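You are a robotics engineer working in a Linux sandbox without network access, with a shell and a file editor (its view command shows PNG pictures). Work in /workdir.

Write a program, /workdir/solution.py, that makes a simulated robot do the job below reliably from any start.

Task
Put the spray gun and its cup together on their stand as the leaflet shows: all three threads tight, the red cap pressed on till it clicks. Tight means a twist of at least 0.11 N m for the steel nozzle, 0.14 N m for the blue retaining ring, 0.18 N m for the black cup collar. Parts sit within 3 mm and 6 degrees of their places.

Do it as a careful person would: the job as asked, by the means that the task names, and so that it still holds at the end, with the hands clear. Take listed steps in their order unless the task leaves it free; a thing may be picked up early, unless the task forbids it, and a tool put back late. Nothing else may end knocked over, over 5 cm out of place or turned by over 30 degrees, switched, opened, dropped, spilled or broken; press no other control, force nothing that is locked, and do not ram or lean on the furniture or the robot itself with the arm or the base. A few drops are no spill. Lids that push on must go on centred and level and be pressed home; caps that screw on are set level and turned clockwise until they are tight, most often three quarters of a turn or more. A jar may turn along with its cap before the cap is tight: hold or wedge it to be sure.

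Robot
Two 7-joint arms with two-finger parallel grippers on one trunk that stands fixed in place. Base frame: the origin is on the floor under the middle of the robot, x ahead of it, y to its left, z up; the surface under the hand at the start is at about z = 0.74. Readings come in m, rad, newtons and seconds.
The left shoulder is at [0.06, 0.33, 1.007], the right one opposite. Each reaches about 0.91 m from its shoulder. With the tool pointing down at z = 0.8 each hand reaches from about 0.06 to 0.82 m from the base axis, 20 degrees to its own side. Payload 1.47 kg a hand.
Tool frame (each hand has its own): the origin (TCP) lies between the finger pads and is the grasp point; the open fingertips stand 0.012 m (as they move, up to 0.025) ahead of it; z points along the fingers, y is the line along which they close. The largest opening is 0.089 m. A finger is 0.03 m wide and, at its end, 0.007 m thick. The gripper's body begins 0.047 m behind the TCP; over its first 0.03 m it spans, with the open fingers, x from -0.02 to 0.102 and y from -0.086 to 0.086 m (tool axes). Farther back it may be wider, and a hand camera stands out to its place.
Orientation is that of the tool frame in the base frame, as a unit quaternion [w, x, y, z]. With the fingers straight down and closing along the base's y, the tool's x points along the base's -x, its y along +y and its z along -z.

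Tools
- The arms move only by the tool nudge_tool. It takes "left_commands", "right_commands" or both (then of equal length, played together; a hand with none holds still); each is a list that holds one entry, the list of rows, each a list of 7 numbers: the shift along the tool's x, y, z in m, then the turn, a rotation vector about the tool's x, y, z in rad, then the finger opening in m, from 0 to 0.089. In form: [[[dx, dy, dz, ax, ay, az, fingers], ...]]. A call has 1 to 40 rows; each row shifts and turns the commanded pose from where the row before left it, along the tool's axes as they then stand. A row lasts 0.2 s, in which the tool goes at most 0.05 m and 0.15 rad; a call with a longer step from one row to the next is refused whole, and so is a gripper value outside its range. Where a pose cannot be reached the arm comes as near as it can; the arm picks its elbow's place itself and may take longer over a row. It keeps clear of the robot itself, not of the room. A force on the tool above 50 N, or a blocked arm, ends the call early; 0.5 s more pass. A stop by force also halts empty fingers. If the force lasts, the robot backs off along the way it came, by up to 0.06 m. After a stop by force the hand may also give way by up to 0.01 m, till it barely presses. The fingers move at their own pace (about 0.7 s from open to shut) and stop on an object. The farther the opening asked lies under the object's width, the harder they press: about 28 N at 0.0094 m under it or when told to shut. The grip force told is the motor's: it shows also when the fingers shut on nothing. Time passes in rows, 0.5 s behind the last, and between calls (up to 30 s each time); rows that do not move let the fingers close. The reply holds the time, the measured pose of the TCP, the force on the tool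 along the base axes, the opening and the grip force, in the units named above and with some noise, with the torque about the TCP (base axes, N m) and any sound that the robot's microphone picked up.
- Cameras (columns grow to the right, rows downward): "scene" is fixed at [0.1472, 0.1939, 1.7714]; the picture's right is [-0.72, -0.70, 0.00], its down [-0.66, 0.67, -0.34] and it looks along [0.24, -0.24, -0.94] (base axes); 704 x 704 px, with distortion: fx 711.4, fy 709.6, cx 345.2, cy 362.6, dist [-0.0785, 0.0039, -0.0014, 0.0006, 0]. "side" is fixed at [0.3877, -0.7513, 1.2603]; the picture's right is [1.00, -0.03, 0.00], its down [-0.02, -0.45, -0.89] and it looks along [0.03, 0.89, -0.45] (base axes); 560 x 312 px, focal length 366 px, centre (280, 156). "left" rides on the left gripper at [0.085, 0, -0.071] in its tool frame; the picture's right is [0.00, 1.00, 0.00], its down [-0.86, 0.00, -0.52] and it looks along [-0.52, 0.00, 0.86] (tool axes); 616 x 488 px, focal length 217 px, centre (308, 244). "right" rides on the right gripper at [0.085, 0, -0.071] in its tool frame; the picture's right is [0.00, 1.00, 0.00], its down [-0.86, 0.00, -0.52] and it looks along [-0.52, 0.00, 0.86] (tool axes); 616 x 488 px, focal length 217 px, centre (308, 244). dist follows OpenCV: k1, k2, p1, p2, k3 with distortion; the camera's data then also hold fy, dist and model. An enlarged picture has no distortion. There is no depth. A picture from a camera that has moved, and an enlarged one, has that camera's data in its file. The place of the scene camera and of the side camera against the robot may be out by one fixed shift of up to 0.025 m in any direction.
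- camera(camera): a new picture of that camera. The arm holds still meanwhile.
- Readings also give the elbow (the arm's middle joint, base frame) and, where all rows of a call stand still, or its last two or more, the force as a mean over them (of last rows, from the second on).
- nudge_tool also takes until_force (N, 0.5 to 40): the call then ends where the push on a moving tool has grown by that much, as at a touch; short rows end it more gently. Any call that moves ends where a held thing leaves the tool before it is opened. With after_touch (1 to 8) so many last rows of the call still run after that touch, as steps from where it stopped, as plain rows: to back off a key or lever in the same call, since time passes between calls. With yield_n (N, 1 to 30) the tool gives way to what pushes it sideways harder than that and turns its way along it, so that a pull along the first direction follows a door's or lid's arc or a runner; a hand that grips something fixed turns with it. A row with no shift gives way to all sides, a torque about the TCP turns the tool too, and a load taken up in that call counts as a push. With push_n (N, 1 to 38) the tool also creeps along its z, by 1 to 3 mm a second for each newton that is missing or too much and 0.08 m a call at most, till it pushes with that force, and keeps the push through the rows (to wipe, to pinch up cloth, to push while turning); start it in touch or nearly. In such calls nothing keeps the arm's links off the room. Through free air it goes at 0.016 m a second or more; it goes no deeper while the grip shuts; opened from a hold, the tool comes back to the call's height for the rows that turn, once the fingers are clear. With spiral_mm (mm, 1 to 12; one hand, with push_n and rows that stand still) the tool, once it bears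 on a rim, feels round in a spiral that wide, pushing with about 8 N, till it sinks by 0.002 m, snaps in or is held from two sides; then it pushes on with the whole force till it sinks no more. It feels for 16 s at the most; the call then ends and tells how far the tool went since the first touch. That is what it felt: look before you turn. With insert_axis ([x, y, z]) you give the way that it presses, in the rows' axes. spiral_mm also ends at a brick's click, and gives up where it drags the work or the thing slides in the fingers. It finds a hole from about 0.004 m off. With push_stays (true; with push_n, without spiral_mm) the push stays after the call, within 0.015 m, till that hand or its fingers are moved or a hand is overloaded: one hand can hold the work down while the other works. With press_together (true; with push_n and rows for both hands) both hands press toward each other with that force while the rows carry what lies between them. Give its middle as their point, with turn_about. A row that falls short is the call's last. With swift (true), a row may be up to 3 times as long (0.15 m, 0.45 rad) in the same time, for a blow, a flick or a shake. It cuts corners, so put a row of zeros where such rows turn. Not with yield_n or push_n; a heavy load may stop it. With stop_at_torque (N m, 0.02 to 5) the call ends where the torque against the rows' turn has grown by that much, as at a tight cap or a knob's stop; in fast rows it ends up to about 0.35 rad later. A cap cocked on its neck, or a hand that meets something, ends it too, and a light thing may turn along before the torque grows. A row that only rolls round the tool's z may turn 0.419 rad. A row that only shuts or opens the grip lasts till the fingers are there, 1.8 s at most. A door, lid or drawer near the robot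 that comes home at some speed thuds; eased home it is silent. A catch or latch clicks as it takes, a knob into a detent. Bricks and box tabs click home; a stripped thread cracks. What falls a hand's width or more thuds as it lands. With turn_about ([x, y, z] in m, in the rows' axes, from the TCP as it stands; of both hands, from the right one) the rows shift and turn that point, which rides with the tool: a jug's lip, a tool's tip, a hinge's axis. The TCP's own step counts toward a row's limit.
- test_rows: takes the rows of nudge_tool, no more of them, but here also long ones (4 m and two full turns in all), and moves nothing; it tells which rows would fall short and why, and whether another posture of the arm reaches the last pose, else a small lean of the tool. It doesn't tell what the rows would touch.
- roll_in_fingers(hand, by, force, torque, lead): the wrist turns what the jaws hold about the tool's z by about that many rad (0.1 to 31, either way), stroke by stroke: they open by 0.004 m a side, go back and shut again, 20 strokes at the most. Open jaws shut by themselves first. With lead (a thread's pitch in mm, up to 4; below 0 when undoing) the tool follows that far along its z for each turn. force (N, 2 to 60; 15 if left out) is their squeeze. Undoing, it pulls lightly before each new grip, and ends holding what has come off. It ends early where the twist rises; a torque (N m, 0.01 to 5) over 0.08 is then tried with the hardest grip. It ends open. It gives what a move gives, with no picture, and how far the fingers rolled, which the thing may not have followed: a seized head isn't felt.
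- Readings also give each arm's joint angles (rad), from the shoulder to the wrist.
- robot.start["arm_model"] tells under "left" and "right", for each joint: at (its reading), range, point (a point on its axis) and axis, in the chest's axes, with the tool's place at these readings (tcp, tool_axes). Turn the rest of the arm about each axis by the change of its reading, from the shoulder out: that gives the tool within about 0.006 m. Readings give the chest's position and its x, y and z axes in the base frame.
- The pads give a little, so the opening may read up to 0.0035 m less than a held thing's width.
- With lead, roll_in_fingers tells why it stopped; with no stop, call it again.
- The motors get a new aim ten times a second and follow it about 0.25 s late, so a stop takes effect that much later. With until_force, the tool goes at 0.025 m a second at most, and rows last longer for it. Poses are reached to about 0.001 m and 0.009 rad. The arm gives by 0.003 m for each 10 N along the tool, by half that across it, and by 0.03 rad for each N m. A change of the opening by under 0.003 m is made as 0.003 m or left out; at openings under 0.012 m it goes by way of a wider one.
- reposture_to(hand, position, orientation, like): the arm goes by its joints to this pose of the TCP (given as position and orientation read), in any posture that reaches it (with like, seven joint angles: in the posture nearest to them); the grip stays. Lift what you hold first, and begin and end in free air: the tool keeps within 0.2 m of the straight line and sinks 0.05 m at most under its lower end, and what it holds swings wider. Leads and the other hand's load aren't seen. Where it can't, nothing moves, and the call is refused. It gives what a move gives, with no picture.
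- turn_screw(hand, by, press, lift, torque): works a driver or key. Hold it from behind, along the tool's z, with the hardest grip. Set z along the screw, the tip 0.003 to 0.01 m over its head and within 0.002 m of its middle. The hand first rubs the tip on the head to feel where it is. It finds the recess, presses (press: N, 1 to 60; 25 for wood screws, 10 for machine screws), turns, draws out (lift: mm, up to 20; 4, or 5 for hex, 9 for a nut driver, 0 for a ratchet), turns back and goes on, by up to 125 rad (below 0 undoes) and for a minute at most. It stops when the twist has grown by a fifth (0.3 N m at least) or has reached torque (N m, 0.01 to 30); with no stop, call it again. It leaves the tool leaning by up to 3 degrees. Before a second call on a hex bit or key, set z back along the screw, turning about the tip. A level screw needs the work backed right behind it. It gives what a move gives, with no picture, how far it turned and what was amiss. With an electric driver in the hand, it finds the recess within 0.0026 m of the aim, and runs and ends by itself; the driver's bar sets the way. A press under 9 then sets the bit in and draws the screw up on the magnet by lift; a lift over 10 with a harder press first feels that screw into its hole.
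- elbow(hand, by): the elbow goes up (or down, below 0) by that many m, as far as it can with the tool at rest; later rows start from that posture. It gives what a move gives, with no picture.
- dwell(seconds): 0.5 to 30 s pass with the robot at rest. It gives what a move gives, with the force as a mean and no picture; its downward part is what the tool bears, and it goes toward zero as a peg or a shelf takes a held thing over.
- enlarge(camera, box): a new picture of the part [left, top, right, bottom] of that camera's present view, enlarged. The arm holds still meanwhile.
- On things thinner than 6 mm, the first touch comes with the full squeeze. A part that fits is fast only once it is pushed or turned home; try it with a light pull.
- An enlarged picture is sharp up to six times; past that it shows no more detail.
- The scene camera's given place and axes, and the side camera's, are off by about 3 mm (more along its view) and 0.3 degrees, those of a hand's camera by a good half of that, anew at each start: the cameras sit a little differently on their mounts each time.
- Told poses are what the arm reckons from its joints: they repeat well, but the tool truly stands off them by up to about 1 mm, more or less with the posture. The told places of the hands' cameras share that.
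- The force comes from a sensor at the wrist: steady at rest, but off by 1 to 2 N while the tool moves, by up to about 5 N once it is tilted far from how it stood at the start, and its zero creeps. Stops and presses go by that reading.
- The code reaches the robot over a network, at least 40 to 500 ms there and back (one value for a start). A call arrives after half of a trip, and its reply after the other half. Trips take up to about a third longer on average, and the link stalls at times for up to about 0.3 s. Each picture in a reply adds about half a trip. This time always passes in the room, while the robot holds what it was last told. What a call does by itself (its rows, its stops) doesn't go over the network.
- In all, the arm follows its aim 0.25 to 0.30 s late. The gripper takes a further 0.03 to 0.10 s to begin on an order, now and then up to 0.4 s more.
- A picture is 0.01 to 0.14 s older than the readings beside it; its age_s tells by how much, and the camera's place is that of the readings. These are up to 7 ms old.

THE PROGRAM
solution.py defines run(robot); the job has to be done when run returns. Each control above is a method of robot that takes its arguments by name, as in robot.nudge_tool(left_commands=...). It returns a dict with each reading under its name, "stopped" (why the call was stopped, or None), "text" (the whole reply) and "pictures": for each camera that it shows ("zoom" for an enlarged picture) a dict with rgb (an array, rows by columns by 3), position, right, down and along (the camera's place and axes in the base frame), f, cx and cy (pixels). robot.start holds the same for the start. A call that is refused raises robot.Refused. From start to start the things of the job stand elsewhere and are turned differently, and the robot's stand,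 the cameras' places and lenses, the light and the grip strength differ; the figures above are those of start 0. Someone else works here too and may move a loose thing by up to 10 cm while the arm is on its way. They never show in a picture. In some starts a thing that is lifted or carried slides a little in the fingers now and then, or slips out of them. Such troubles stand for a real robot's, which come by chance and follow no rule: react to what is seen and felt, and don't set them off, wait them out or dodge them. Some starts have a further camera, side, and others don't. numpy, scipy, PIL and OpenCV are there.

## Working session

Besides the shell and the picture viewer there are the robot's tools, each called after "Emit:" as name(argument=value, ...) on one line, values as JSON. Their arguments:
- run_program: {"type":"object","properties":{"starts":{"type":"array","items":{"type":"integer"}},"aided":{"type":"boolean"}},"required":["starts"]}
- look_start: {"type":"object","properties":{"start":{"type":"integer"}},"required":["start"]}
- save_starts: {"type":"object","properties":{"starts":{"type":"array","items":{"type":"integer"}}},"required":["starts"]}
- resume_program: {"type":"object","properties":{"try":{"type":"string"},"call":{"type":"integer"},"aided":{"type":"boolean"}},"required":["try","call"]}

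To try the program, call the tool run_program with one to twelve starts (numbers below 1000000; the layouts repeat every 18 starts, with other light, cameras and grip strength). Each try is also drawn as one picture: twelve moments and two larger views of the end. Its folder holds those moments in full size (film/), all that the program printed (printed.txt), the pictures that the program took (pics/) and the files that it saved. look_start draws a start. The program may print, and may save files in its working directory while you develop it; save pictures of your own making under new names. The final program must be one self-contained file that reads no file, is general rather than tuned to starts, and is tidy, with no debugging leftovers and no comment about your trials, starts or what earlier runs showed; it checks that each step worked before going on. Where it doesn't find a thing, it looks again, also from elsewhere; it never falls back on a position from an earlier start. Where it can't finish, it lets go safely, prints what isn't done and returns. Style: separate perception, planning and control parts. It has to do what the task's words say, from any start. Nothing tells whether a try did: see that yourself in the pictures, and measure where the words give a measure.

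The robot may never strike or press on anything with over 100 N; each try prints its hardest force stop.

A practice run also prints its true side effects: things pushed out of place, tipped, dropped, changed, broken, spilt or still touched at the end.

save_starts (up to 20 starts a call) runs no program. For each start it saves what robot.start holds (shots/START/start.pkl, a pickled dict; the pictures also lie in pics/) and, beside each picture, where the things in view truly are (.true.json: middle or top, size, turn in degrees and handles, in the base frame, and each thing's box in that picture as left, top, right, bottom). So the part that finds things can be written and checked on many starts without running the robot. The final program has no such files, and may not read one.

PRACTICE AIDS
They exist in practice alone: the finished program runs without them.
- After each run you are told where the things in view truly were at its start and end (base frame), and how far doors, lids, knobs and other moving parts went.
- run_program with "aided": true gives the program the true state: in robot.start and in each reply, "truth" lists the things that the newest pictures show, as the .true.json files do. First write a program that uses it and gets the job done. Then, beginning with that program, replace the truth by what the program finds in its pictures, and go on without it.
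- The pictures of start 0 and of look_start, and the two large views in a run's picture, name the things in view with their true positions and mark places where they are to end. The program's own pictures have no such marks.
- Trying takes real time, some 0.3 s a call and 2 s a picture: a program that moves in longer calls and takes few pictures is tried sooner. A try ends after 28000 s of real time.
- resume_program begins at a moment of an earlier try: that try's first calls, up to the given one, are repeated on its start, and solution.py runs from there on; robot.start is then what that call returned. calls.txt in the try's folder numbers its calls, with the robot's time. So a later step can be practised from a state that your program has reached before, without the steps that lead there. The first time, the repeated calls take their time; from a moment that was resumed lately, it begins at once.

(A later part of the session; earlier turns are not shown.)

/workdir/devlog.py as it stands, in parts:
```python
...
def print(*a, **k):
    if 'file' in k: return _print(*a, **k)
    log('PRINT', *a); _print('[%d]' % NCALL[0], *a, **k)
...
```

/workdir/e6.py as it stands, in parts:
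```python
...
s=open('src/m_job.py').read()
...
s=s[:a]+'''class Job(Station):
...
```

Emit:
run_program(starts=[226,227,228,229,230,231,232,233,234,235,236,243])

```text
start 226: the program ran to its end; ended at 955 s after 458 calls; force stops 0; side effects: none; picture: runs/043_start226/film.png
truly, at the start (base frame, m): needle spring middle [0.649, -0.037, 0.752], turned -149.0 degrees; paint needle middle [0.427, -0.039, 0.775], turned -98.0 degrees; white gasket middle [0.419, -0.094, 0.757], turned -98.0 degrees; black baffle ring middle [0.535, -0.272, 0.744], turned -136.0 degrees; brass air cap middle [0.409, -0.296, 0.758], turned -169.0 degrees; grey outer cup middle [0.627, 0.136, 0.772], turned 176.0 degrees; white cup liner middle [0.665, -0.218, 0.769], turned 149.0 degrees; green strainer middle [0.407, 0.125, 0.751], turned -8.0 degrees; yellow cup lid middle [0.53, 0.227, 0.758], turned 82.0 degrees; steel nozzle middle [0.709, -0.018, 0.752], turned 109.0 degrees; blue retaining ring middle [0.416, -0.17, 0.753], turned 2.0 degrees; black cup collar middle [0.647, 0.049, 0.748], turned -6.0 degrees; red spout cap middle [0.703, -0.294, 0.748], turned 155.0 degrees; white mailer front wall middle [0.407, 0.54, 0.741], turned to 0.0 degrees (shut 90.0, open 0.0); white mailer middle [0.487, 0.54, 0.741], turned -90.0 degrees; white mailer right front ear middle [0.408, 0.433, 0.741], turned to -0.0 degrees (shut 90.0, open 0.0)
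truly, at the end (base frame, m): needle spring middle [0.57, -0.095, 0.826], turned -147.0 degrees; paint needle middle [0.57, -0.095, 0.867], turned -89.0 degrees; white gasket middle [0.57, -0.094, 0.867], turned -103.0 degrees; black baffle ring middle [0.57, -0.095, 0.873], turned -115.0 degrees; brass air cap middle [0.57, -0.095, 0.896], turned -90.0 degrees; grey outer cup middle [0.57, 0.01, 0.78], turned -7.0 degrees; white cup liner middle [0.57, 0.011, 0.785], turned 0.0 degrees; green strainer middle [0.57, 0.011, 0.819], turned -176.0 degrees; yellow cup lid middle [0.57, 0.011, 0.834], turned -102.0 degrees; steel nozzle middle [0.57, -0.095, 0.89], turned 81.0 degrees; blue retaining ring middle [0.57, -0.095, 0.873], turned 4.0 degrees; black cup collar middle [0.57, 0.01, 0.814], turned -30.0 degrees; red spout cap middle [0.57, 0.01, 0.855], turned 178.0 degrees; white mailer right front ear middle [0.408, 0.433, 0.741], turned to -0.0 degrees (shut 90.0, open 0.0); white mailer front wall middle [0.407, 0.54, 0.741], turned to 0.0 degrees (shut 90.0, open 0.0); white mailer right outer wall middle [0.487, 0.427, 0.741], turned to -0.0 degrees (shut 90.0, open 0.0)
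truly, parts that move: white mailer front wall turns from 90 (shut) to 0 (open) degrees: 0 at the start, 0 to 0 on the way, 0 at the end; white mailer right front ear turns from 90 (shut) to 0 (open) degrees: -0 at the start, -0 to -0 on the way, -0 at the end; white mailer right inner wall turns from 90 (shut) to 0 (open) degrees: 0 at the start, 0 to 0 on the way, 0 at the end; white mailer right wall top turns from 90 (shut) to 0 (open) degrees: 0 at the start, 0 to 0 on the way, 0 at the end; white mailer right outer wall turns from 90 (shut) to 0 (open) degrees: -0 at the start, -0 to -0 on the way, -0 at the end
The gun and its cup are assembled.

start 227: the program ran to its end; ended at 994 s after 495 calls; force stops 0; side effects: none; picture: runs/043_start227/film.png
truly, at the start (base frame, m): needle spring middle [0.556, 0.106, 0.76], turned 121.0 degrees; paint needle middle [0.472, -0.029, 0.775], turned -85.0 degrees; white gasket middle [0.477, -0.084, 0.757], turned -85.0 degrees; black baffle ring middle [0.558, -0.16, 0.744], turned -136.0 degrees; brass air cap middle [0.492, -0.229, 0.758], turned -14.0 degrees; grey outer cup middle [0.661, 0.365, 0.772], turned 173.0 degrees; white cup liner middle [0.621, 0.251, 0.769], turned 76.0 degrees; green strainer middle [0.379, -0.06, 0.751], turned 32.0 degrees; yellow cup lid middle [0.397, 0.168, 0.758], turned -155.0 degrees; steel nozzle middle [0.658, -0.078, 0.752], turned 80.0 degrees; blue retaining ring middle [0.486, -0.163, 0.753], turned 58.0 degrees; black cup collar middle [0.674, 0.082, 0.748], turned 142.0 degrees; red spout cap middle [0.47, 0.117, 0.748], turned 96.0 degrees; parts block middle [0.472, -0.034, 0.748], turned -85.0 degrees
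truly, at the end (base frame, m): needle spring middle [0.57, 0.055, 0.826], turned 71.0 degrees; paint needle middle [0.57, 0.055, 0.867], turned -85.0 degrees; white gasket middle [0.57, 0.055, 0.867], turned -73.0 degrees; black baffle ring middle [0.57, 0.055, 0.873], turned -113.0 degrees; brass air cap middle [0.57, 0.055, 0.896], turned 91.0 degrees; grey outer cup middle [0.57, 0.16, 0.78], turned -60.0 degrees; white cup liner middle [0.57, 0.161, 0.785], turned -136.0 degrees; green strainer middle [0.57, 0.16, 0.819], turned -139.0 degrees; yellow cup lid middle [0.57, 0.16, 0.834], turned 9.0 degrees; steel nozzle middle [0.57, 0.055, 0.89], turned 80.0 degrees; blue retaining ring middle [0.57, 0.055, 0.873], turned 69.0 degrees; black cup collar middle [0.57, 0.16, 0.814], turned 17.0 degrees; red spout cap middle [0.57, 0.16, 0.853], turned 102.0 degrees; white mailer right front ear middle [0.408, 0.583, 0.741], turned to -0.0 degrees (shut 90.0, open 0.0); white mailer right inner wall middle [0.487, 0.519, 0.741], turned to 0.0 degrees (shut 90.0, open 0.0); white mailer right wall top middle [0.487, 0.548, 0.741], turned to 0.0 degrees (shut 90.0, open 0.0)
truly, parts that move: white mailer right front ear turns from 90 (shut) to 0 (open) degrees: -0 at the start, -0 to -0 on the way, -0 at the end; white mailer right inner wall turns from 90 (shut) to 0 (open) degrees: 0 at the start, 0 to 0 on the way, 0 at the end; white mailer right wall top turns from 90 (shut) to 0 (open) degrees: 0 at the start, 0 to 0 on the way, 0 at the end; white mailer right lid wing turns from 90 (shut) to 0 (open) degrees: 0 at the start, 0 to 0 on the way, 0 at the end; white mailer right back ear turns from 90 (shut) to 0 (open) degrees: 0 at the start, 0 to 0 on the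 way, 0 at the end
Trying again: the grey outer cup is not where it was.
The gun and its cup are assembled.

start 228: the program ran to its end; ended at 1066 s after 543 calls; force stops 0; side effects: none; picture: runs/043_start228/film.png
truly, at the start (base frame, m): needle spring middle [0.418, -0.142, 0.752], turned -2.0 degrees; paint needle middle [0.403, 0.001, 0.775], turned -82.0 degrees; white gasket middle [0.411, -0.053, 0.757], turned -82.0 degrees; black baffle ring middle [0.608, -0.267, 0.744], turned 139.0 degrees; brass air cap middle [0.313, -0.123, 0.758], turned 90.0 degrees; grey outer cup middle [0.538, 0.292, 0.772], turned -105.0 degrees; white cup liner middle [0.38, 0.155, 0.769], turned 134.0 degrees; green strainer middle [0.439, 0.312, 0.751], turned 126.0 degrees; yellow cup lid middle [0.573, 0.177, 0.758], turned -158.0 degrees; steel nozzle middle [0.615, -0.09, 0.752], turned -5.0 degrees; blue retaining ring middle [0.39, -0.274, 0.753], turned 43.0 degrees; black cup collar middle [0.604, 0.038, 0.748], turned -5.0 degrees; red spout cap middle [0.374, -0.186, 0.748], turned -65.0 degrees; parts block middle [0.404, -0.004, 0.748], turned -82.0 degrees
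truly, at the end (base frame, m): needle spring middle [0.52, -0.045, 0.826], turned 23.0 degrees; paint needle middle [0.52, -0.045, 0.867], turned -89.0 degrees; white gasket middle [0.52, -0.045, 0.867], turned -78.0 degrees; black baffle ring middle [0.52, -0.045, 0.873], turned 162.0 degrees; brass air cap middle [0.52, -0.045, 0.896], turned 89.0 degrees; grey outer cup middle [0.52, 0.061, 0.78], turned 87.0 degrees; white cup liner middle [0.52, 0.061, 0.785], turned -10.0 degrees; green strainer middle [0.52, 0.06, 0.819], turned -41.0 degrees; yellow cup lid middle [0.52, 0.06, 0.834], turned 45.0 degrees; steel nozzle middle [0.52, -0.045, 0.89], turned -6.0 degrees; blue retaining ring middle [0.52, -0.045, 0.873], turned 66.0 degrees; black cup collar middle [0.52, 0.061, 0.814], turned -27.0 degrees; red spout cap middle [0.52, 0.06, 0.853], turned -47.0 degrees; white mailer right front ear middle [0.358, 0.483, 0.741], turned to -0.0 degrees (shut 90.0, open 0.0); white mailer right inner wall middle [0.437, 0.419, 0.741], turned to 0.0 degrees (shut 90.0, open 0.0); white mailer right wall top middle [0.437, 0.448, 0.741], turned to 0.0 degrees (shut 90.0, open 0.0)
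truly, parts that move: white mailer right front ear turns from 90 (shut) to 0 (open) degrees: -0 at the start, -0 to -0 on the way, -0 at the end; white mailer right inner wall turns from 90 (shut) to 0 (open) degrees: 0 at the start, 0 to 0 on the way, 0 at the end; white mailer right wall top turns from 90 (shut) to 0 (open) degrees: 0 at the start, 0 to 0 on the way, 0 at the end
The gun and its cup are assembled.

start 229: the program ran to its end; ended at 1428 s after 663 calls; force stops 0; side effects: none; picture: runs/043_start229/film.png
truly, at the start (base frame, m): needle spring middle [0.397, -0.212, 0.752], turned -121.0 degrees; paint needle middle [0.485, 0.004, 0.775], turned -92.0 degrees; white gasket middle [0.483, -0.051, 0.757], turned -92.0 degrees; black baffle ring middle [0.701, -0.193, 0.744], turned 62.0 degrees; brass air cap middle [0.568, -0.164, 0.758], turned 18.0 degrees; grey outer cup middle [0.669, 0.077, 0.772], turned 55.0 degrees; white cup liner middle [0.68, -0.01, 0.769], turned -56.0 degrees; green strainer middle [0.684, 0.242, 0.751], turned 108.0 degrees; yellow cup lid middle [0.397, 0.151, 0.758], turned -50.0 degrees; steel nozzle middle [0.494, 0.154, 0.752], turned -83.0 degrees; blue retaining ring middle [0.45, -0.135, 0.753], turned -152.0 degrees; black cup collar middle [0.601, 0.318, 0.748], turned -169.0 degrees; red spout cap middle [0.463, -0.278, 0.748], turned 115.0 degrees; parts block middle [0.485, -0.001, 0.748], turned -92.0 degrees
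truly, at the end (base frame, m): needle spring middle [0.57, 0.005, 0.826], turned -99.0 degrees; paint needle middle [0.57, 0.005, 0.867], turned -92.0 degrees; white gasket middle [0.57, 0.004, 0.867], turned -91.0 degrees; black baffle ring middle [0.57, 0.005, 0.873], turned 45.0 degrees; brass air cap middle [0.57, 0.005, 0.896], turned 91.0 degrees; grey outer cup middle [0.57, 0.11, 0.78], turned 103.0 degrees; white cup liner middle [0.57, 0.111, 0.785], turned 5.0 degrees; green strainer middle [0.57, 0.111, 0.819], turned 177.0 degrees; yellow cup lid middle [0.57, 0.11, 0.834], turned 31.0 degrees; steel nozzle middle [0.57, 0.005, 0.89], turned -97.0 degrees; blue retaining ring middle [0.57, 0.005, 0.873], turned -140.0 degrees; black cup collar middle [0.57, 0.11, 0.814], turned -81.0 degrees; red spout cap middle [0.57, 0.11, 0.853], turned 144.0 degrees; white mailer right front ear middle [0.408, 0.533, 0.741], turned to -0.0 degrees (shut 90.0, open 0.0); white mailer right inner wall middle [0.487, 0.469, 0.741], turned to 0.0 degrees (shut 90.0, open 0.0); white mailer right wall top middle [0.487, 0.498, 0.741], turned to 0.0 degrees (shut 90.0, open 0.0)
truly, parts that move: white mailer right front ear turns from 90 (shut) to 0 (open) degrees: -0 at the start, -0 to -0 on the way, -0 at the end; white mailer right inner wall turns from 90 (shut) to 0 (open) degrees: 0 at the start, 0 to 0 on the way, 0 at the end; white mailer right wall top turns from 90 (shut) to 0 (open) degrees: 0 at the start, 0 to 0 on the way, 0 at the end
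Trying again: the right arm was stopped: stopped in row 4 (right hand): the held thing left the tool; the commanded pose is now the measured one.
Trying again: the left arm was stopped: stopped in row 8 (left hand): the held thing left the tool; the commanded pose is now the measured one.
The gun and its cup are assembled.

start 230: the program ran to its end; ended at 1009 s after 429 calls; force stops 0; side effects: none; picture: runs/043_start230/film.png
truly, at the start (base frame, m): needle spring middle [0.641, 0.08, 0.752], turned -120.0 degrees; paint needle middle [0.378, 0.199, 0.775], turned -69.0 degrees; white gasket middle [0.397, 0.148, 0.757], turned -69.0 degrees; black baffle ring middle [0.398, -0.152, 0.744], turned 128.0 degrees; brass air cap middle [0.524, -0.15, 0.758], turned -99.0 degrees; grey outer cup middle [0.487, 0.309, 0.772], turned -79.0 degrees; white cup liner middle [0.613, 0.208, 0.769], turned 119.0 degrees; green strainer middle [0.423, 0.403, 0.751], turned 104.0 degrees; yellow cup lid middle [0.544, 0.441, 0.758], turned 164.0 degrees; steel nozzle middle [0.573, -0.171, 0.752], turned 112.0 degrees; blue retaining ring middle [0.498, -0.084, 0.753], turned -179.0 degrees; black cup collar middle [0.609, 0.314, 0.748], turned 4.0 degrees; red spout cap middle [0.353, -0.094, 0.748], turned -130.0 degrees; parts block middle [0.379, 0.195, 0.748], turned -69.0 degrees; green thumb nut middle [0.523, -0.424, 0.748], turned 90.0 degrees; steel washer middle [0.59, -0.422, 0.757], turned 90.0 degrees
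truly, at the end (base frame, m): paint needle middle [0.52, 0.105, 0.867], turned -76.0 degrees; white gasket middle [0.52, 0.106, 0.867], turned -70.0 degrees; black baffle ring middle [0.52, 0.105, 0.873], turned 139.0 degrees; brass air cap middle [0.52, 0.105, 0.896], turned -90.0 degrees; grey outer cup middle [0.52, 0.21, 0.78], turned 151.0 degrees; white cup liner middle [0.52, 0.21, 0.785], turned -7.0 degrees; green strainer middle [0.521, 0.21, 0.819], turned -87.0 degrees; yellow cup lid middle [0.52, 0.21, 0.834], turned -26.0 degrees; steel nozzle middle [0.52, 0.105, 0.89], turned 132.0 degrees; blue retaining ring middle [0.52, 0.105, 0.873], turned -168.0 degrees; black cup collar middle [0.52, 0.21, 0.814], turned 17.0 degrees; red spout cap middle [0.52, 0.21, 0.853], turned -82.0 degrees; green thumb nut middle [0.523, -0.424, 0.748], turned 90.0 degrees; white mailer right inner wall middle [0.437, 0.569, 0.741], turned to 0.0 degrees (shut 90.0, open 0.0); white mailer right wall top middle [0.437, 0.598, 0.741], turned to 0.0 degrees (shut 90.0, open 0.0); parts block middle [0.38, 0.195, 0.748], turned -69.0 degrees
truly, parts that move: white mailer right inner wall turns from 90 (shut) to 0 (open) degrees: 0 at the start, 0 to 0 on the way, 0 at the end; white mailer right wall top turns from 90 (shut) to 0 (open) degrees: 0 at the start, 0 to 0 on the way, 0 at the end
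Trying again: the steel nozzle is not where it was.
The gun and its cup are assembled.

start 231: the program ran to its end; ended at 933 s after 433 calls; force stops 0; side effects: none; picture: runs/043_start231/film.png
truly, at the start (base frame, m): needle spring middle [0.494, 0.365, 0.752], turned 79.0 degrees; paint needle middle [0.461, 0.128, 0.775], turned -87.0 degrees; white gasket middle [0.464, 0.073, 0.757], turned -87.0 degrees; black baffle ring middle [0.432, 0.394, 0.744], turned -7.0 degrees; brass air cap middle [0.458, -0.032, 0.758], turned -68.0 degrees; grey outer cup middle [0.45, 0.28, 0.772], turned 23.0 degrees; white cup liner middle [0.615, 0.349, 0.769], turned -21.0 degrees; green strainer middle [0.374, 0.033, 0.751], turned -115.0 degrees; yellow cup lid middle [0.612, -0.086, 0.758], turned 6.0 degrees; steel nozzle middle [0.656, 0.005, 0.752], turned -91.0 degrees; blue retaining ring middle [0.443, -0.17, 0.753], turned 78.0 degrees; black cup collar middle [0.706, 0.355, 0.748], turned 94.0 degrees; red spout cap middle [0.531, -0.134, 0.748], turned -75.0 degrees; white mailer right inner wall middle [0.487, 0.569, 0.741], turned to 0.0 degrees (shut 90.0, open 0.0); orange brush box middle [0.635, 0.525, 0.748], turned -6.0 degrees; white mailer right wall top middle [0.487, 0.598, 0.741], turned to 0.0 degrees (shut 90.0, open 0.0)
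truly, at the end (base frame, m): needle spring middle [0.57, 0.105, 0.826], turned 59.0 degrees; paint needle middle [0.57, 0.105, 0.867], turned -82.0 degrees; white gasket middle [0.57, 0.105, 0.867], turned -76.0 degrees; black baffle ring middle [0.57, 0.105, 0.873], turned -46.0 degrees; brass air cap middle [0.57, 0.105, 0.896], turned -91.0 degrees; grey outer cup middle [0.57, 0.21, 0.78], turned -133.0 degrees; white cup liner middle [0.57, 0.21, 0.785], turned 145.0 degrees; green strainer middle [0.571, 0.21, 0.819], turned 101.0 degrees; yellow cup lid middle [0.57, 0.21, 0.834], turned -149.0 degrees; steel nozzle middle [0.57, 0.105, 0.89], turned -91.0 degrees; blue retaining ring middle [0.57, 0.105, 0.873], turned 103.0 degrees; black cup collar middle [0.57, 0.21, 0.814], turned 70.0 degrees; red spout cap middle [0.57, 0.21, 0.853], turned -39.0 degrees; white mailer right inner wall middle [0.487, 0.569, 0.741], turned to 0.0 degrees (shut 90.0, open 0.0); white mailer right front ear middle [0.408, 0.633, 0.741], turned to -0.0 degrees (shut 90.0, open 0.0); green thumb nut middle [0.573, -0.424, 0.748], turned 90.0 degrees
truly, parts that move: white mailer right inner wall turns from 90 (shut) to 0 (open) degrees: 0 at the start, 0 to 0 on the way, 0 at the end; white mailer right wall top turns from 90 (shut) to 0 (open) degrees: 0 at the start, 0 to 0 on the way, 0 at the end; white mailer right front ear turns from 90 (shut) to 0 (open) degrees: -0 at the start, -0 to -0 on the way, -0 at the end; white mailer right outer wall turns from 90 (shut) to 0 (open) degrees: -0 at the start, -0 to -0 on the way, -0 at the end; white mailer right lid wing turns from 90 (shut) to 0 (open) degrees: 0 at the start, 0 to 0 on the way, 0 at the end
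The gun and its cup are assembled.

start 232: the program ran to its end; ended at 978 s after 462 calls; force stops 0; side effects: none; picture: runs/043_start232/film.png
truly, at the start (base frame, m): needle spring middle [0.412, 0.008, 0.752], turned 59.0 degrees; paint needle middle [0.47, 0.077, 0.775], turned -102.0 degrees; white gasket middle [0.459, 0.023, 0.757], turned -102.0 degrees; black baffle ring middle [0.492, -0.17, 0.744], turned 16.0 degrees; brass air cap middle [0.502, -0.254, 0.758], turned 163.0 degrees; grey outer cup middle [0.638, 0.207, 0.772], turned 17.0 degrees; white cup liner middle [0.602, 0.35, 0.769], turned 169.0 degrees; green strainer middle [0.388, 0.272, 0.751], turned 81.0 degrees; yellow cup lid middle [0.379, 0.115, 0.758], turned 36.0 degrees; steel nozzle middle [0.651, -0.191, 0.752], turned 130.0 degrees; blue retaining ring middle [0.693, -0.084, 0.753], turned -30.0 degrees; black cup collar middle [0.715, 0.033, 0.748], turned -7.0 degrees; red spout cap middle [0.653, -0.023, 0.748], turned 46.0 degrees; parts block middle [0.469, 0.072, 0.748], turned -102.0 degrees
truly, at the end (base frame, m): needle spring middle [0.57, 0.005, 0.826], turned 56.0 degrees; paint needle middle [0.57, 0.005, 0.867], turned -126.0 degrees; white gasket middle [0.571, 0.005, 0.867], turned -91.0 degrees; black baffle ring middle [0.57, 0.005, 0.873], turned 28.0 degrees; brass air cap middle [0.57, 0.005, 0.896], turned -91.0 degrees; grey outer cup middle [0.57, 0.11, 0.78], turned -34.0 degrees; white cup liner middle [0.571, 0.11, 0.785], turned -25.0 degrees; green strainer middle [0.571, 0.11, 0.819], turned -101.0 degrees; yellow cup lid middle [0.57, 0.11, 0.834], turned -118.0 degrees; steel nozzle middle [0.57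, 0.005, 0.89], turned 142.0 degrees; blue retaining ring middle [0.57, 0.005, 0.873], turned -17.0 degrees; black cup collar middle [0.57, 0.11, 0.814], turned -19.0 degrees; red spout cap middle [0.57, 0.11, 0.853], turned 60.0 degrees; white mailer right front ear middle [0.408, 0.533, 0.741], turned to -0.0 degrees (shut 90.0, open 0.0); white mailer right inner wall middle [0.487, 0.469, 0.741], turned to 0.0 degrees (shut 90.0, open 0.0); white mailer right wall top middle [0.487, 0.498, 0.741], turned to 0.0 degrees (shut 90.0, open 0.0)
truly, parts that move: white mailer right front ear turns from 90 (shut) to 0 (open) degrees: -0 at the start, -0 to -0 on the way, -0 at the end; white mailer right inner wall turns from 90 (shut) to 0 (open) degrees: 0 at the start, 0 to 0 on the way, 0 at the end; white mailer right wall top turns from 90 (shut) to 0 (open) degrees: 0 at the start, 0 to 0 on the way, 0 at the end; white mailer right back ear turns from 90 (shut) to 0 (open) degrees: 0 at the start, 0 to 0 on the way, 0 at the end
Trying again: the paint needle has shifted in the fingers.
The gun and its cup are assembled.

start 233: the program ran to its end; ended at 1105 s after 539 calls; force stops 0; side effects: none; picture: runs/043_start233/film.png
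truly, at the start (base frame, m): needle spring middle [0.437, -0.071, 0.752], turned 154.0 degrees; paint needle middle [0.367, 0.023, 0.775], turned -90.0 degrees; white gasket middle [0.367, -0.032, 0.757], turned -90.0 degrees; black baffle ring middle [0.452, 0.204, 0.744], turned -89.0 degrees; brass air cap middle [0.446, -0.159, 0.758], turned -156.0 degrees; grey outer cup middle [0.634, -0.047, 0.772], turned 24.0 degrees; white cup liner middle [0.507, 0.269, 0.769], turned -72.0 degrees; green strainer middle [0.401, 0.301, 0.751], turned -158.0 degrees; yellow cup lid middle [0.61, 0.245, 0.758], turned -118.0 degrees; steel nozzle middle [0.617, -0.191, 0.752], turned 82.0 degrees; blue retaining ring middle [0.545, -0.184, 0.753], turned -72.0 degrees; black cup collar middle [0.606, 0.156, 0.748], turned 112.0 degrees; red spout cap middle [0.368, -0.243, 0.748], turned 29.0 degrees; parts block middle [0.367, 0.018, 0.748], turned -90.0 degrees
truly, at the end (base frame, m): needle spring middle [0.52, 0.005, 0.826], turned 163.0 degrees; paint needle middle [0.52, 0.005, 0.867], turned -82.0 degrees; white gasket middle [0.52, 0.005, 0.867], turned -78.0 degrees; black baffle ring middle [0.52, 0.005, 0.873], turned -2.0 degrees; brass air cap middle [0.52, 0.005, 0.896], turned -90.0 degrees; grey outer cup middle [0.52, 0.11, 0.78], turned 141.0 degrees; white cup liner middle [0.52, 0.11, 0.785], turned -6.0 degrees; green strainer middle [0.52, 0.11, 0.819], turned -91.0 degrees; yellow cup lid middle [0.52, 0.11, 0.834], turned -50.0 degrees; steel nozzle middle [0.52, 0.005, 0.89], turned 93.0 degrees; blue retaining ring middle [0.52, 0.005, 0.873], turned -46.0 degrees; black cup collar middle [0.52, 0.11, 0.814], turned -80.0 degrees; red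 spout cap middle [0.521, 0.11, 0.855], turned 52.0 degrees; white mailer right front ear middle [0.358, 0.533, 0.741], turned to -0.0 degrees (shut 90.0, open 0.0); white mailer right inner wall middle [0.437, 0.469, 0.741], turned to 0.0 degrees (shut 90.0, open 0.0); white mailer right wall top middle [0.437, 0.498, 0.741], turned to 0.0 degrees (shut 90.0, open 0.0)
truly, parts that move: white mailer right front ear turns from 90 (shut) to 0 (open) degrees: -0 at the start, -0 to -0 on the way, -0 at the end; white mailer right inner wall turns from 90 (shut) to 0 (open) degrees: 0 at the start, 0 to 0 on the way, 0 at the end; white mailer right wall top turns from 90 (shut) to 0 (open) degrees: 0 at the start, 0 to 0 on the way, 0 at the end; white mailer right lid wing turns from 90 (shut) to 0 (open) degrees: 0 at the start, 0 to 0 on the way, 0 at the end
Trying again: the left arm was stopped: stopped in row 6 (left hand): the held thing left the tool; the commanded pose is now the measured one.
Trying again: the grey outer cup has shifted in the fingers.
The gun and its cup are assembled.

start 234: the program ran to its end; ended at 927 s after 442 calls; force stops 0; side effects: none; picture: runs/043_start234/film.png
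truly, at the start (base frame, m): needle spring middle [0.427, 0.088, 0.752], turned -104.0 degrees; paint needle middle [0.393, -0.004, 0.775], turned -119.0 degrees; white gasket middle [0.367, -0.052, 0.757], turned -119.0 degrees; black baffle ring middle [0.401, -0.244, 0.744], turned 102.0 degrees; brass air cap middle [0.448, -0.179, 0.758], turned 33.0 degrees; grey outer cup middle [0.344, 0.193, 0.772], turned 19.0 degrees; white cup liner middle [0.519, 0.297, 0.769], turned 87.0 degrees; green strainer middle [0.431, 0.207, 0.751], turned -112.0 degrees; yellow cup lid middle [0.377, 0.347, 0.758], turned -87.0 degrees; steel nozzle middle [0.305, 0.014, 0.752], turned 163.0 degrees; blue retaining ring middle [0.649, -0.053, 0.753], turned -92.0 degrees; black cup collar middle [0.618, 0.176, 0.748], turned 78.0 degrees; red spout cap middle [0.645, -0.176, 0.748], turned -102.0 degrees; parts block middle [0.391, -0.009, 0.748], turned -119.0 degrees; white mailer right inner wall middle [0.437, 0.469, 0.741], turned to 0.0 degrees (shut 90.0, open 0.0); orange brush box middle [0.585, 0.425, 0.748], turned -6.0 degrees
truly, at the end (base frame, m): needle spring middle [0.52, 0.005, 0.826], turned -132.0 degrees; paint needle middle [0.52, 0.005, 0.867], turned -113.0 degrees; white gasket middle [0.52, 0.005, 0.867], turned -96.0 degrees; black baffle ring middle [0.52, 0.005, 0.873], turned 125.0 degrees; brass air cap middle [0.52, 0.005, 0.896], turned 89.0 degrees; grey outer cup middle [0.52, 0.11, 0.78], turned 4.0 degrees; white cup liner middle [0.521, 0.11, 0.785], turned -95.0 degrees; green strainer middle [0.521, 0.11, 0.819], turned 80.0 degrees; yellow cup lid middle [0.521, 0.11, 0.834], turned 82.0 degrees; steel nozzle middle [0.52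, 0.005, 0.89], turned 153.0 degrees; blue retaining ring middle [0.52, 0.005, 0.873], turned -89.0 degrees; black cup collar middle [0.52, 0.11, 0.814], turned -15.0 degrees; red spout cap middle [0.521, 0.11, 0.853], turned -63.0 degrees; white mailer right front ear middle [0.358, 0.533, 0.741], turned to -0.0 degrees (shut 90.0, open 0.0); white mailer right inner wall middle [0.437, 0.469, 0.741], turned to 0.0 degrees (shut 90.0, open 0.0); white mailer right wall top middle [0.437, 0.498, 0.741], turned to 0.0 degrees (shut 90.0, open 0.0)
truly, parts that move: white mailer right inner wall turns from 90 (shut) to 0 (open) degrees: 0 at the start, 0 to 0 on the way, 0 at the end; white mailer right front ear turns from 90 (shut) to 0 (open) degrees: -0 at the start, -0 to -0 on the way, -0 at the end; white mailer right wall top turns from 90 (shut) to 0 (open) degrees: 0 at the start, 0 to 0 on the way, 0 at the end
The gun and its cup are assembled.

start 235: the program ran to its end; ended at 1081 s after 465 calls; force stops 0; side effects: none; picture: runs/043_start235/film.png
truly, at the start (base frame, m): needle spring middle [0.607, -0.034, 0.752], turned -60.0 degrees; paint needle middle [0.362, 0.073, 0.775], turned -64.0 degrees; white gasket middle [0.386, 0.024, 0.757], turned -64.0 degrees; black baffle ring middle [0.647, -0.04, 0.744], turned 170.0 degrees; brass air cap middle [0.414, -0.087, 0.758], turned -107.0 degrees; grey outer cup middle [0.586, 0.244, 0.772], turned -90.0 degrees; white cup liner middle [0.612, 0.038, 0.769], turned -123.0 degrees; green strainer middle [0.446, 0.266, 0.751], turned 111.0 degrees; yellow cup lid middle [0.352, 0.244, 0.758], turned -92.0 degrees; steel nozzle middle [0.43, -0.22, 0.752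], turned 3.0 degrees; blue retaining ring middle [0.522, -0.128, 0.753], turned 11.0 degrees; black cup collar middle [0.623, 0.152, 0.748], turned 72.0 degrees; red spout cap middle [0.622, -0.213, 0.748], turned -161.0 degrees; parts block middle [0.364, 0.069, 0.748], turned -64.0 degrees
truly, at the end (base frame, m): paint needle middle [0.52, 0.055, 0.867], turned -54.0 degrees; white gasket middle [0.52, 0.055, 0.867], turned -53.0 degrees; black baffle ring middle [0.52, 0.055, 0.873], turned -178.0 degrees; brass air cap middle [0.52, 0.055, 0.896], turned -89.0 degrees; grey outer cup middle [0.521, 0.161, 0.78], turned 91.0 degrees; white cup liner middle [0.52, 0.161, 0.785], turned 83.0 degrees; green strainer middle [0.52, 0.16, 0.819], turned -73.0 degrees; yellow cup lid middle [0.52, 0.161, 0.834], turned 84.0 degrees; steel nozzle middle [0.52, 0.055, 0.89], turned 17.0 degrees; blue retaining ring middle [0.52, 0.055, 0.873], turned 26.0 degrees; black cup collar middle [0.521, 0.161, 0.814], turned -24.0 degrees; red spout cap middle [0.521, 0.161, 0.855], turned -127.0 degrees; white mailer right inner wall middle [0.437, 0.519, 0.741], turned to 0.0 degrees (shut 90.0, open 0.0); white mailer right front ear middle [0.358, 0.583, 0.741], turned to -0.0 degrees (shut 90.0, open 0.0); white mailer right wall top middle [0.437, 0.548, 0.741], turned to 0.0 degrees (shut 90.0, open 0.0); green thumb nut middle [0.523, -0.474, 0.748], turned 90.0 degrees
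truly, parts that move: white mailer right inner wall turns from 90 (shut) to 0 (open) degrees: 0 at the start, 0 to 0 on the way, 0 at the end; white mailer right front ear turns from 90 (shut) to 0 (open) degrees: -0 at the start, -0 to -0 on the way, -0 at the end; white mailer right wall top turns from 90 (shut) to 0 (open) degrees: 0 at the start, 0 to 0 on the way, 0 at the end
The gun and its cup are assembled.

start 236: the program ran to its end; ended at 1269 s after 549 calls; force stops 0; side effects: none; picture: runs/043_start236/film.png
truly, at the start (base frame, m): needle spring middle [0.325, 0.122, 0.752], turned 162.0 degrees; paint needle middle [0.401, 0.026, 0.775], turned -87.0 degrees; white gasket middle [0.403, -0.029, 0.757], turned -87.0 degrees; black baffle ring middle [0.612, -0.118, 0.744], turned 122.0 degrees; brass air cap middle [0.388, -0.263, 0.758], turned -124.0 degrees; grey outer cup middle [0.627, 0.31, 0.772], turned -177.0 degrees; white cup liner middle [0.385, 0.156, 0.769], turned -160.0 degrees; green strainer middle [0.431, 0.287, 0.751], turned -159.0 degrees; yellow cup lid middle [0.381, -0.143, 0.758], turned -170.0 degrees; steel nozzle middle [0.455, -0.14, 0.752], turned 128.0 degrees; blue retaining ring middle [0.649, 0.066, 0.753], turned -148.0 degrees; black cup collar middle [0.645, 0.154, 0.748], turned -12.0 degrees; red spout cap middle [0.572, -0.207, 0.748], turned -100.0 degrees; parts block middle [0.401, 0.021, 0.748], turned -87.0 degrees
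truly, at the end (base frame, m): needle spring middle [0.52, 0.005, 0.826], turned 153.0 degrees; paint needle middle [0.52, 0.005, 0.867], turned -78.0 degrees; white gasket middle [0.52, 0.005, 0.867], turned -76.0 degrees; black baffle ring middle [0.52, 0.005, 0.873], turned 133.0 degrees; brass air cap middle [0.52, 0.005, 0.896], turned -90.0 degrees; grey outer cup middle [0.52, 0.11, 0.78], turned 152.0 degrees; white cup liner middle [0.521, 0.11, 0.785], turned 123.0 degrees; green strainer middle [0.521, 0.11, 0.819], turned 18.0 degrees; yellow cup lid middle [0.521, 0.111, 0.834], turned -9.0 degrees; steel nozzle middle [0.52, 0.005, 0.89], turned 130.0 degrees; blue retaining ring middle [0.52, 0.005, 0.873], turned -165.0 degrees; black cup collar middle [0.52, 0.11, 0.814], turned 79.0 degrees; red spout cap middle [0.521, 0.111, 0.853], turned -61.0 degrees; white mailer right front ear middle [0.358, 0.533, 0.741], turned to -0.0 degrees (shut 90.0, open 0.0); white mailer right inner wall middle [0.437, 0.469, 0.741], turned to 0.0 degrees (shut 90.0, open 0.0); white mailer right wall top middle [0.437, 0.498, 0.741], turned to 0.0 degrees (shut 90.0, open 0.0)
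truly, parts that move: white mailer right front ear turns from 90 (shut) to 0 (open) degrees: -0 at the start, -0 to -0 on the way, -0 at the end; white mailer right inner wall turns from 90 (shut) to 0 (open) degrees: 0 at the start, 0 to 0 on the way, 0 at the end; white mailer right wall top turns from 90 (shut) to 0 (open) degrees: 0 at the start, 0 to 0 on the way, 0 at the end; white mailer right lid wing turns from 90 (shut) to 0 (open) degrees: 0 at the start, 0 to 0 on the way, 0 at the end
Trying again: the left arm was stopped: stopped in row 6 (left hand): the held thing left the tool; the commanded pose is now the measured one.
Trying again: the left arm was stopped: stopped in row 8 (left hand): the held thing left the tool; the commanded pose is now the measured one.
Trying again: the fingers did not close on the fallen white cup liner.
The gun and its cup are assembled.

start 243: the program ran to its end; ended at 942 s after 413 calls; force stops 0; side effects: none; picture: runs/043_start243/film.png
truly, at the start (base frame, m): needle spring middle [0.445, -0.344, 0.752], turned -125.0 degrees; paint needle middle [0.44, -0.07, 0.775], turned -96.0 degrees; white gasket middle [0.435, -0.124, 0.757], turned -96.0 degrees; black baffle ring middle [0.712, -0.277, 0.744], turned -44.0 degrees; brass air cap middle [0.377, -0.102, 0.758], turned -102.0 degrees; grey outer cup middle [0.669, 0.033, 0.772], turned 171.0 degrees; white cup liner middle [0.64, 0.174, 0.769], turned 20.0 degrees; green strainer middle [0.463, 0.227, 0.751], turned 70.0 degrees; yellow cup lid middle [0.445, 0.112, 0.758], turned 22.0 degrees; steel nozzle middle [0.428, -0.246, 0.752], turned 123.0 degrees; blue retaining ring middle [0.529, -0.307, 0.753], turned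 -136.0 degrees; black cup collar middle [0.661, -0.134, 0.748], turned -170.0 degrees; red spout cap middle [0.51, -0.106, 0.748], turned -115.0 degrees; parts block middle [0.44, -0.075, 0.748], turned -96.0 degrees
truly, at the end (base frame, m): needle spring middle [0.57, -0.045, 0.826], turned -88.0 degrees; paint needle middle [0.57, -0.045, 0.867], turned -116.0 degrees; white gasket middle [0.57, -0.045, 0.867], turned -96.0 degrees; black baffle ring middle [0.57, -0.045, 0.873], turned -24.0 degrees; brass air cap middle [0.57, -0.045, 0.896], turned -91.0 degrees; grey outer cup middle [0.57, 0.06, 0.78], turned -11.0 degrees; white cup liner middle [0.57, 0.06, 0.785], turned -160.0 degrees; green strainer middle [0.57, 0.061, 0.819], turned -113.0 degrees; yellow cup lid middle [0.57, 0.061, 0.834], turned -145.0 degrees; steel nozzle middle [0.57, -0.045, 0.89], turned 122.0 degrees; blue retaining ring middle [0.57, -0.045, 0.873], turned -118.0 degrees; black cup collar middle [0.57, 0.06, 0.814], turned 165.0 degrees; red spout cap middle [0.57, 0.061, 0.855], turned -115.0 degrees; white mailer right front ear middle [0.408, 0.483, 0.741], turned to -0.0 degrees (shut 90.0, open 0.0); white mailer right inner wall middle [0.487, 0.419, 0.741], turned to 0.0 degrees (shut 90.0, open 0.0); white mailer right wall top middle [0.487, 0.448, 0.741], turned to 0.0 degrees (shut 90.0, open 0.0)
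truly, parts that move: white mailer right front ear turns from 90 (shut) to 0 (open) degrees: -0 at the start, -0 to -0 on the way, -0 at the end; white mailer right inner wall turns from 90 (shut) to 0 (open) degrees: 0 at the start, 0 to 0 on the way, 0 at the end; white mailer right wall top turns from 90 (shut) to 0 (open) degrees: 0 at the start, 0 to 0 on the way, 0 at the end
The gun and its cup are assembled.
```

```bash
cd /workdir; for s in 226 233 235 243 234 227; do echo "== $s"; tail -30 runs/043_start$s/calls.txt | awk '{printf "%s:%s:%s ", $1,$2,substr($4,1,3)}'; echo; done; ls runs/043_start226; head -c 600 runs/043_start226/calls.txt
```

```text
== 226
429:910.3:nud 430:911.4:nud 431:912.5:nud 432:913.6:nud 433:916.2:nud 434:916.3:enl 435:917.9:nud 436:919.2:nud 437:920.8:nud 438:922.5:nud 439:924.7:nud 440:926.2:nud 441:926.4:enl 442:927.9:nud 443:930.2:nud 444:932.5:nud 445:934.4:nud 446:935.7:nud 447:937.0:nud 448:938.7:nud 449:940.0:nud 450:941.7:nud 451:944.0:nud 452:946.4:nud 453:947.7:nud 454:949.0:nud 455:949.1:enl 456:951.1:nud 457:953.6:rep 458:954.9:nud 
== 233
510:1059.3:nud 511:1060.4:nud 512:1062.9:nud 513:1063.0:enl 514:1064.5:nud 515:1065.8:nud 516:1067.5:nud 517:1069.6:rep 518:1071.4:nud 519:1073.7:nud 520:1075.7:nud 521:1075.8:enl 522:1077.2:nud 523:1079.5:nud 524:1081.8:nud 525:1083.6:nud 526:1084.9:nud 527:1086.2:nud 528:1087.8:nud 529:1089.1:nud 530:1090.8:nud 531:1093.1:nud 532:1095.4:nud 533:1096.6:nud 534:1097.9:nud 535:1099.2:nud 536:1099.2:enl 537:1101.1:nud 538:1103.6:rep 539:1104.8:nud 
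== 235
436:1026.6:nud 437:1027.0:enl 438:1029.0:nud 439:1030.7:nud 440:1032.5:nud 441:1034.3:nud 442:1036.8:nud 443:1038.8:nud 444:1039.2:enl 445:1041.1:nud 446:1043.6:nud 447:1046.1:nud 448:1048.2:nud 449:1049.7:nud 450:1051.2:nud 451:1052.9:nud 452:1054.4:nud 453:1056.4:nud 454:1059.0:nud 455:1061.4:nud 456:1062.9:nud 457:1064.4:nud 458:1066.0:nud 459:1066.4:enl 460:1068.5:nud 461:1074.3:nud 462:1074.7:enl 463:1076.8:nud 464:1079.8:rep 465:1081.3:nud 
== 243
384:894.6:nud 385:894.8:enl 386:896.2:nud 387:898.8:nud 388:899.0:enl 389:900.8:nud 390:902.2:nud 391:903.8:nud 392:905.6:nud 393:908.0:nud 394:909.6:nud 395:909.9:enl 396:911.6:nud 397:914.0:nud 398:916.4:nud 399:918.5:nud 400:919.8:nud 401:921.2:nud 402:922.8:nud 403:924.2:nud 404:926.2:nud 405:928.6:nud 406:931.0:nud 407:932.4:nud 408:933.8:nud 409:935.2:nud 410:935.6:enl 411:937.8:nud 412:940.4:rep 413:941.8:nud 
== 234
413:868.2:nud 414:868.3:enl 415:886.1:nud 416:887.3:nud 417:889.2:nud 418:890.4:nud 419:891.6:nud 420:893.1:nud 421:894.8:nud 422:897.0:nud 423:898.4:nud 424:898.5:enl 425:899.9:nud 426:902.2:nud 427:904.4:nud 428:906.2:nud 429:907.5:nud 430:908.7:nud 431:910.3:nud 432:911.6:nud 433:913.5:nud 434:915.7:nud 435:917.9:nud 436:919.1:nud 437:920.4:nud 438:921.6:nud 439:921.7:enl 440:923.6:nud 441:925.9:rep 442:927.2:nud 
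== 227
466:957.1:nud 467:958.7:nud 468:958.7:enl 469:961.1:nud 470:963.1:nud 471:963.2:enl 472:964.2:nud 473:965.2:nud 474:966.3:nud 475:967.2:nud 476:969.5:nud 477:969.6:enl 478:971.1:nud 479:972.2:nud 480:973.7:nud 481:975.3:nud 482:977.5:nud 483:978.5:nud 484:979.5:nud 485:980.9:nud 486:980.9:enl 487:982.5:nud 488:984.6:nud 489:986.5:nud 490:987.6:nud 491:988.8:nud 492:988.9:enl 493:990.7:nud 494:992.8:rep 495:994.1:nud 
calls.txt
film
film.png
pics
printed.txt
solution.py
1 6.9 s reposture_to
2 8.2 s nudge_tool
3 15.2 s reposture_to
4 16.5 s nudge_tool
5 16.6 s enlarge
6 16.9 s enlarge
7 17.1 s enlarge
8 17.3 s enlarge
9 18.4 s enlarge
10 18.6 s enlarge
11 18.8 s enlarge
12 19.0 s enlarge
13 23.4 s reposture_to
14 24.7 s nudge_tool
15 26.5 s reposture_to
16 28.0 s nudge_tool
17 28.1 s enlarge
18 28.4 s enlarge
19 32.5 s nudge_tool
20 32.7 s enlarge
21 32.9 s enlarge
22 37.1 s nudge_tool
23 37.2 s enlarge
24 37.4 s enlarge
25 41.6 s nudge_tool
26 41.8 s enlarge
27 42.0 s enlarge
28 47.6 s nudge_tool
29 50.3 s reposture_to
30 51.6 s nudge_tool
31 54.5 s reposture
```

```bash
cd /workdir
cat > ex19.py <<'E'
import numpy as np
from scipy.spatial.transform import Rotation
LOG = open('log.txt', 'w')
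def log(*a): print(*a, file=LOG, flush=True)
class H:
    def __init__(s, robot):
        s.robot = robot; s.r = robot.dwell(seconds=0.5)
        s.side = min(('left', 'right'), key=lambda k: s.r[k + '_position'][2]); s.w = s.r[s.side + '_gripper_width']
    @property
    def p(s): return np.array(s.r[s.side + '_position'])
    @property
    def R(s):
        w, x, y, z = s.r[s.side + '_orientation']; return Rotation.from_quat([x, y, z, w]).as_matrix()
    def go(s, d=(0, 0, 0), n=1, still=2, w=None, tag='', **k):
        if w is not None: s.w = w
        d = s.R.T @ np.array(d, float) / n
        rows = [[*d.tolist(), 0, 0, 0, s.w]] * n + [[0.] * 6 + [s.w]] * still
        s.r = s.robot.nudge_tool(**{s.side + '_commands': [rows]}, **k)
        t = ' '.join(l for l in s.r['text'].split('\n') if not l.startswith(('left_', 'right_', 'chest', 'truth', 'clock')))
        log(tag, np.round(s.p * 1000, 1), 'w', s.r[s.side + '_gripper_width'], 'F', s.r[s.side + '_contact_force'], t[:150])
    def truth(s, name='red spout cap'):
        r = s.robot.camera(camera=s.side)
        t = [t for t in r['truth'] if t['name'] == name]
        log('TRUTH', {k: v for k, v in t[0].items() if k not in ('box',)} if t else None, [l for l in r['text'].split('\n') if 'heard' in l])
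        return t and t[0]
E
cat ex19.py > solution.py; cat >> solution.py <<'E'
def run(robot):
    h = H(robot); t = h.truth()
    h.go(w=0.032, tag='open')
    for _ in range(2): h.go(np.r_[t['centre'][:2], 0.895] - h.p, tag='over')
    h.go([0, 0, 0.873 - h.p[2]], n=8, tag='down')
    h.go(w=0.0, tag='shut'); h.truth()
    for i in range(14):
        h.go([0, 0, 0.0005], tag='pull %d' % i)
        if i % 3 == 2: h.truth()
    h.truth()
    h.go([0, 0, -0.002], tag='back')
    for i in range(16):
        h.go([0, 0, -0.0005], tag='push %d' % i)
        if i % 3 == 2: h.truth()
        if h.r[h.side + '_contact_force'][2] > 13: break
    h.go(w=0.032, tag='open'); h.truth()
    h.go([0, 0, 0.04], n=2)
E
```

```text
(no output)
```

Emit:
resume_program(try="043_start226", call=455, aided=true)

```text
start 226: the program ran to its end; ended at 1005 s after 52 calls; force stops 0; side effects: none; picture: runs/044_start226/film.png
truly, at the start (base frame, m): needle spring middle [0.649, -0.037, 0.752], turned -149.0 degrees; paint needle middle [0.427, -0.039, 0.775], turned -98.0 degrees; white gasket middle [0.419, -0.094, 0.757], turned -98.0 degrees; black baffle ring middle [0.535, -0.272, 0.744], turned -136.0 degrees; brass air cap middle [0.409, -0.296, 0.758], turned -169.0 degrees; grey outer cup middle [0.627, 0.136, 0.772], turned 176.0 degrees; white cup liner middle [0.665, -0.218, 0.769], turned 149.0 degrees; green strainer middle [0.407, 0.125, 0.751], turned -8.0 degrees; yellow cup lid middle [0.53, 0.227, 0.758], turned 82.0 degrees; steel nozzle middle [0.709, -0.018, 0.752], turned 109.0 degrees; blue retaining ring middle [0.416, -0.17, 0.753], turned 2.0 degrees; black cup collar middle [0.647, 0.049, 0.748], turned -6.0 degrees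; red spout cap middle [0.703, -0.294, 0.748], turned 155.0 degrees; white mailer front wall middle [0.407, 0.54, 0.741], turned to 0.0 degrees (shut 90.0, open 0.0); white mailer middle [0.487, 0.54, 0.741], turned -90.0 degrees; white mailer right front ear middle [0.408, 0.433, 0.741], turned to -0.0 degrees (shut 90.0, open 0.0)
truly, at the end (base frame, m): needle spring middle [0.57, -0.095, 0.826], turned -147.0 degrees; paint needle middle [0.57, -0.095, 0.867], turned -89.0 degrees; white gasket middle [0.57, -0.094, 0.867], turned -103.0 degrees; black baffle ring middle [0.57, -0.095, 0.873], turned -115.0 degrees; brass air cap middle [0.57, -0.095, 0.896], turned -90.0 degrees; grey outer cup middle [0.571, 0.01, 0.78], turned -7.0 degrees; white cup liner middle [0.57, 0.01, 0.785], turned 0.0 degrees; green strainer middle [0.57, 0.01, 0.819], turned -176.0 degrees; yellow cup lid middle [0.57, 0.01, 0.834], turned -102.0 degrees; steel nozzle middle [0.57, -0.095, 0.89], turned 81.0 degrees; blue retaining ring middle [0.57, -0.095, 0.873], turned 4.0 degrees; black cup collar middle [0.571, 0.01, 0.814], turned -30.0 degrees; red spout cap middle [0.57, 0.01, 0.855], turned 178.0 degrees; parts block middle [0.426, -0.044, 0.748], turned -98.0 degrees; spray gun leaflet middle [0.846, -0.153, 0.873], turned -93.0 degrees; white mailer right front ear middle [0.408, 0.433, 0.741], turned to -0.0 degrees (shut 90.0, open 0.0)
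truly, parts that move: white mailer front wall turns from 90 (shut) to 0 (open) degrees: 0 at the start, 0 to 0 on the way, 0 at the end; white mailer right front ear turns from 90 (shut) to 0 (open) degrees: -0 at the start, -0 to -0 on the way, -0 at the end; white mailer right inner wall turns from 90 (shut) to 0 (open) degrees: 0 at the start, 0 to 0 on the way, 0 at the end; white mailer right wall top turns from 90 (shut) to 0 (open) degrees: 0 at the start, 0 to 0 on the way, 0 at the end; white mailer right outer wall turns from 90 (shut) to 0 (open) degrees: -0 at the start, -0 to -0 on the way, -0 at the end
```

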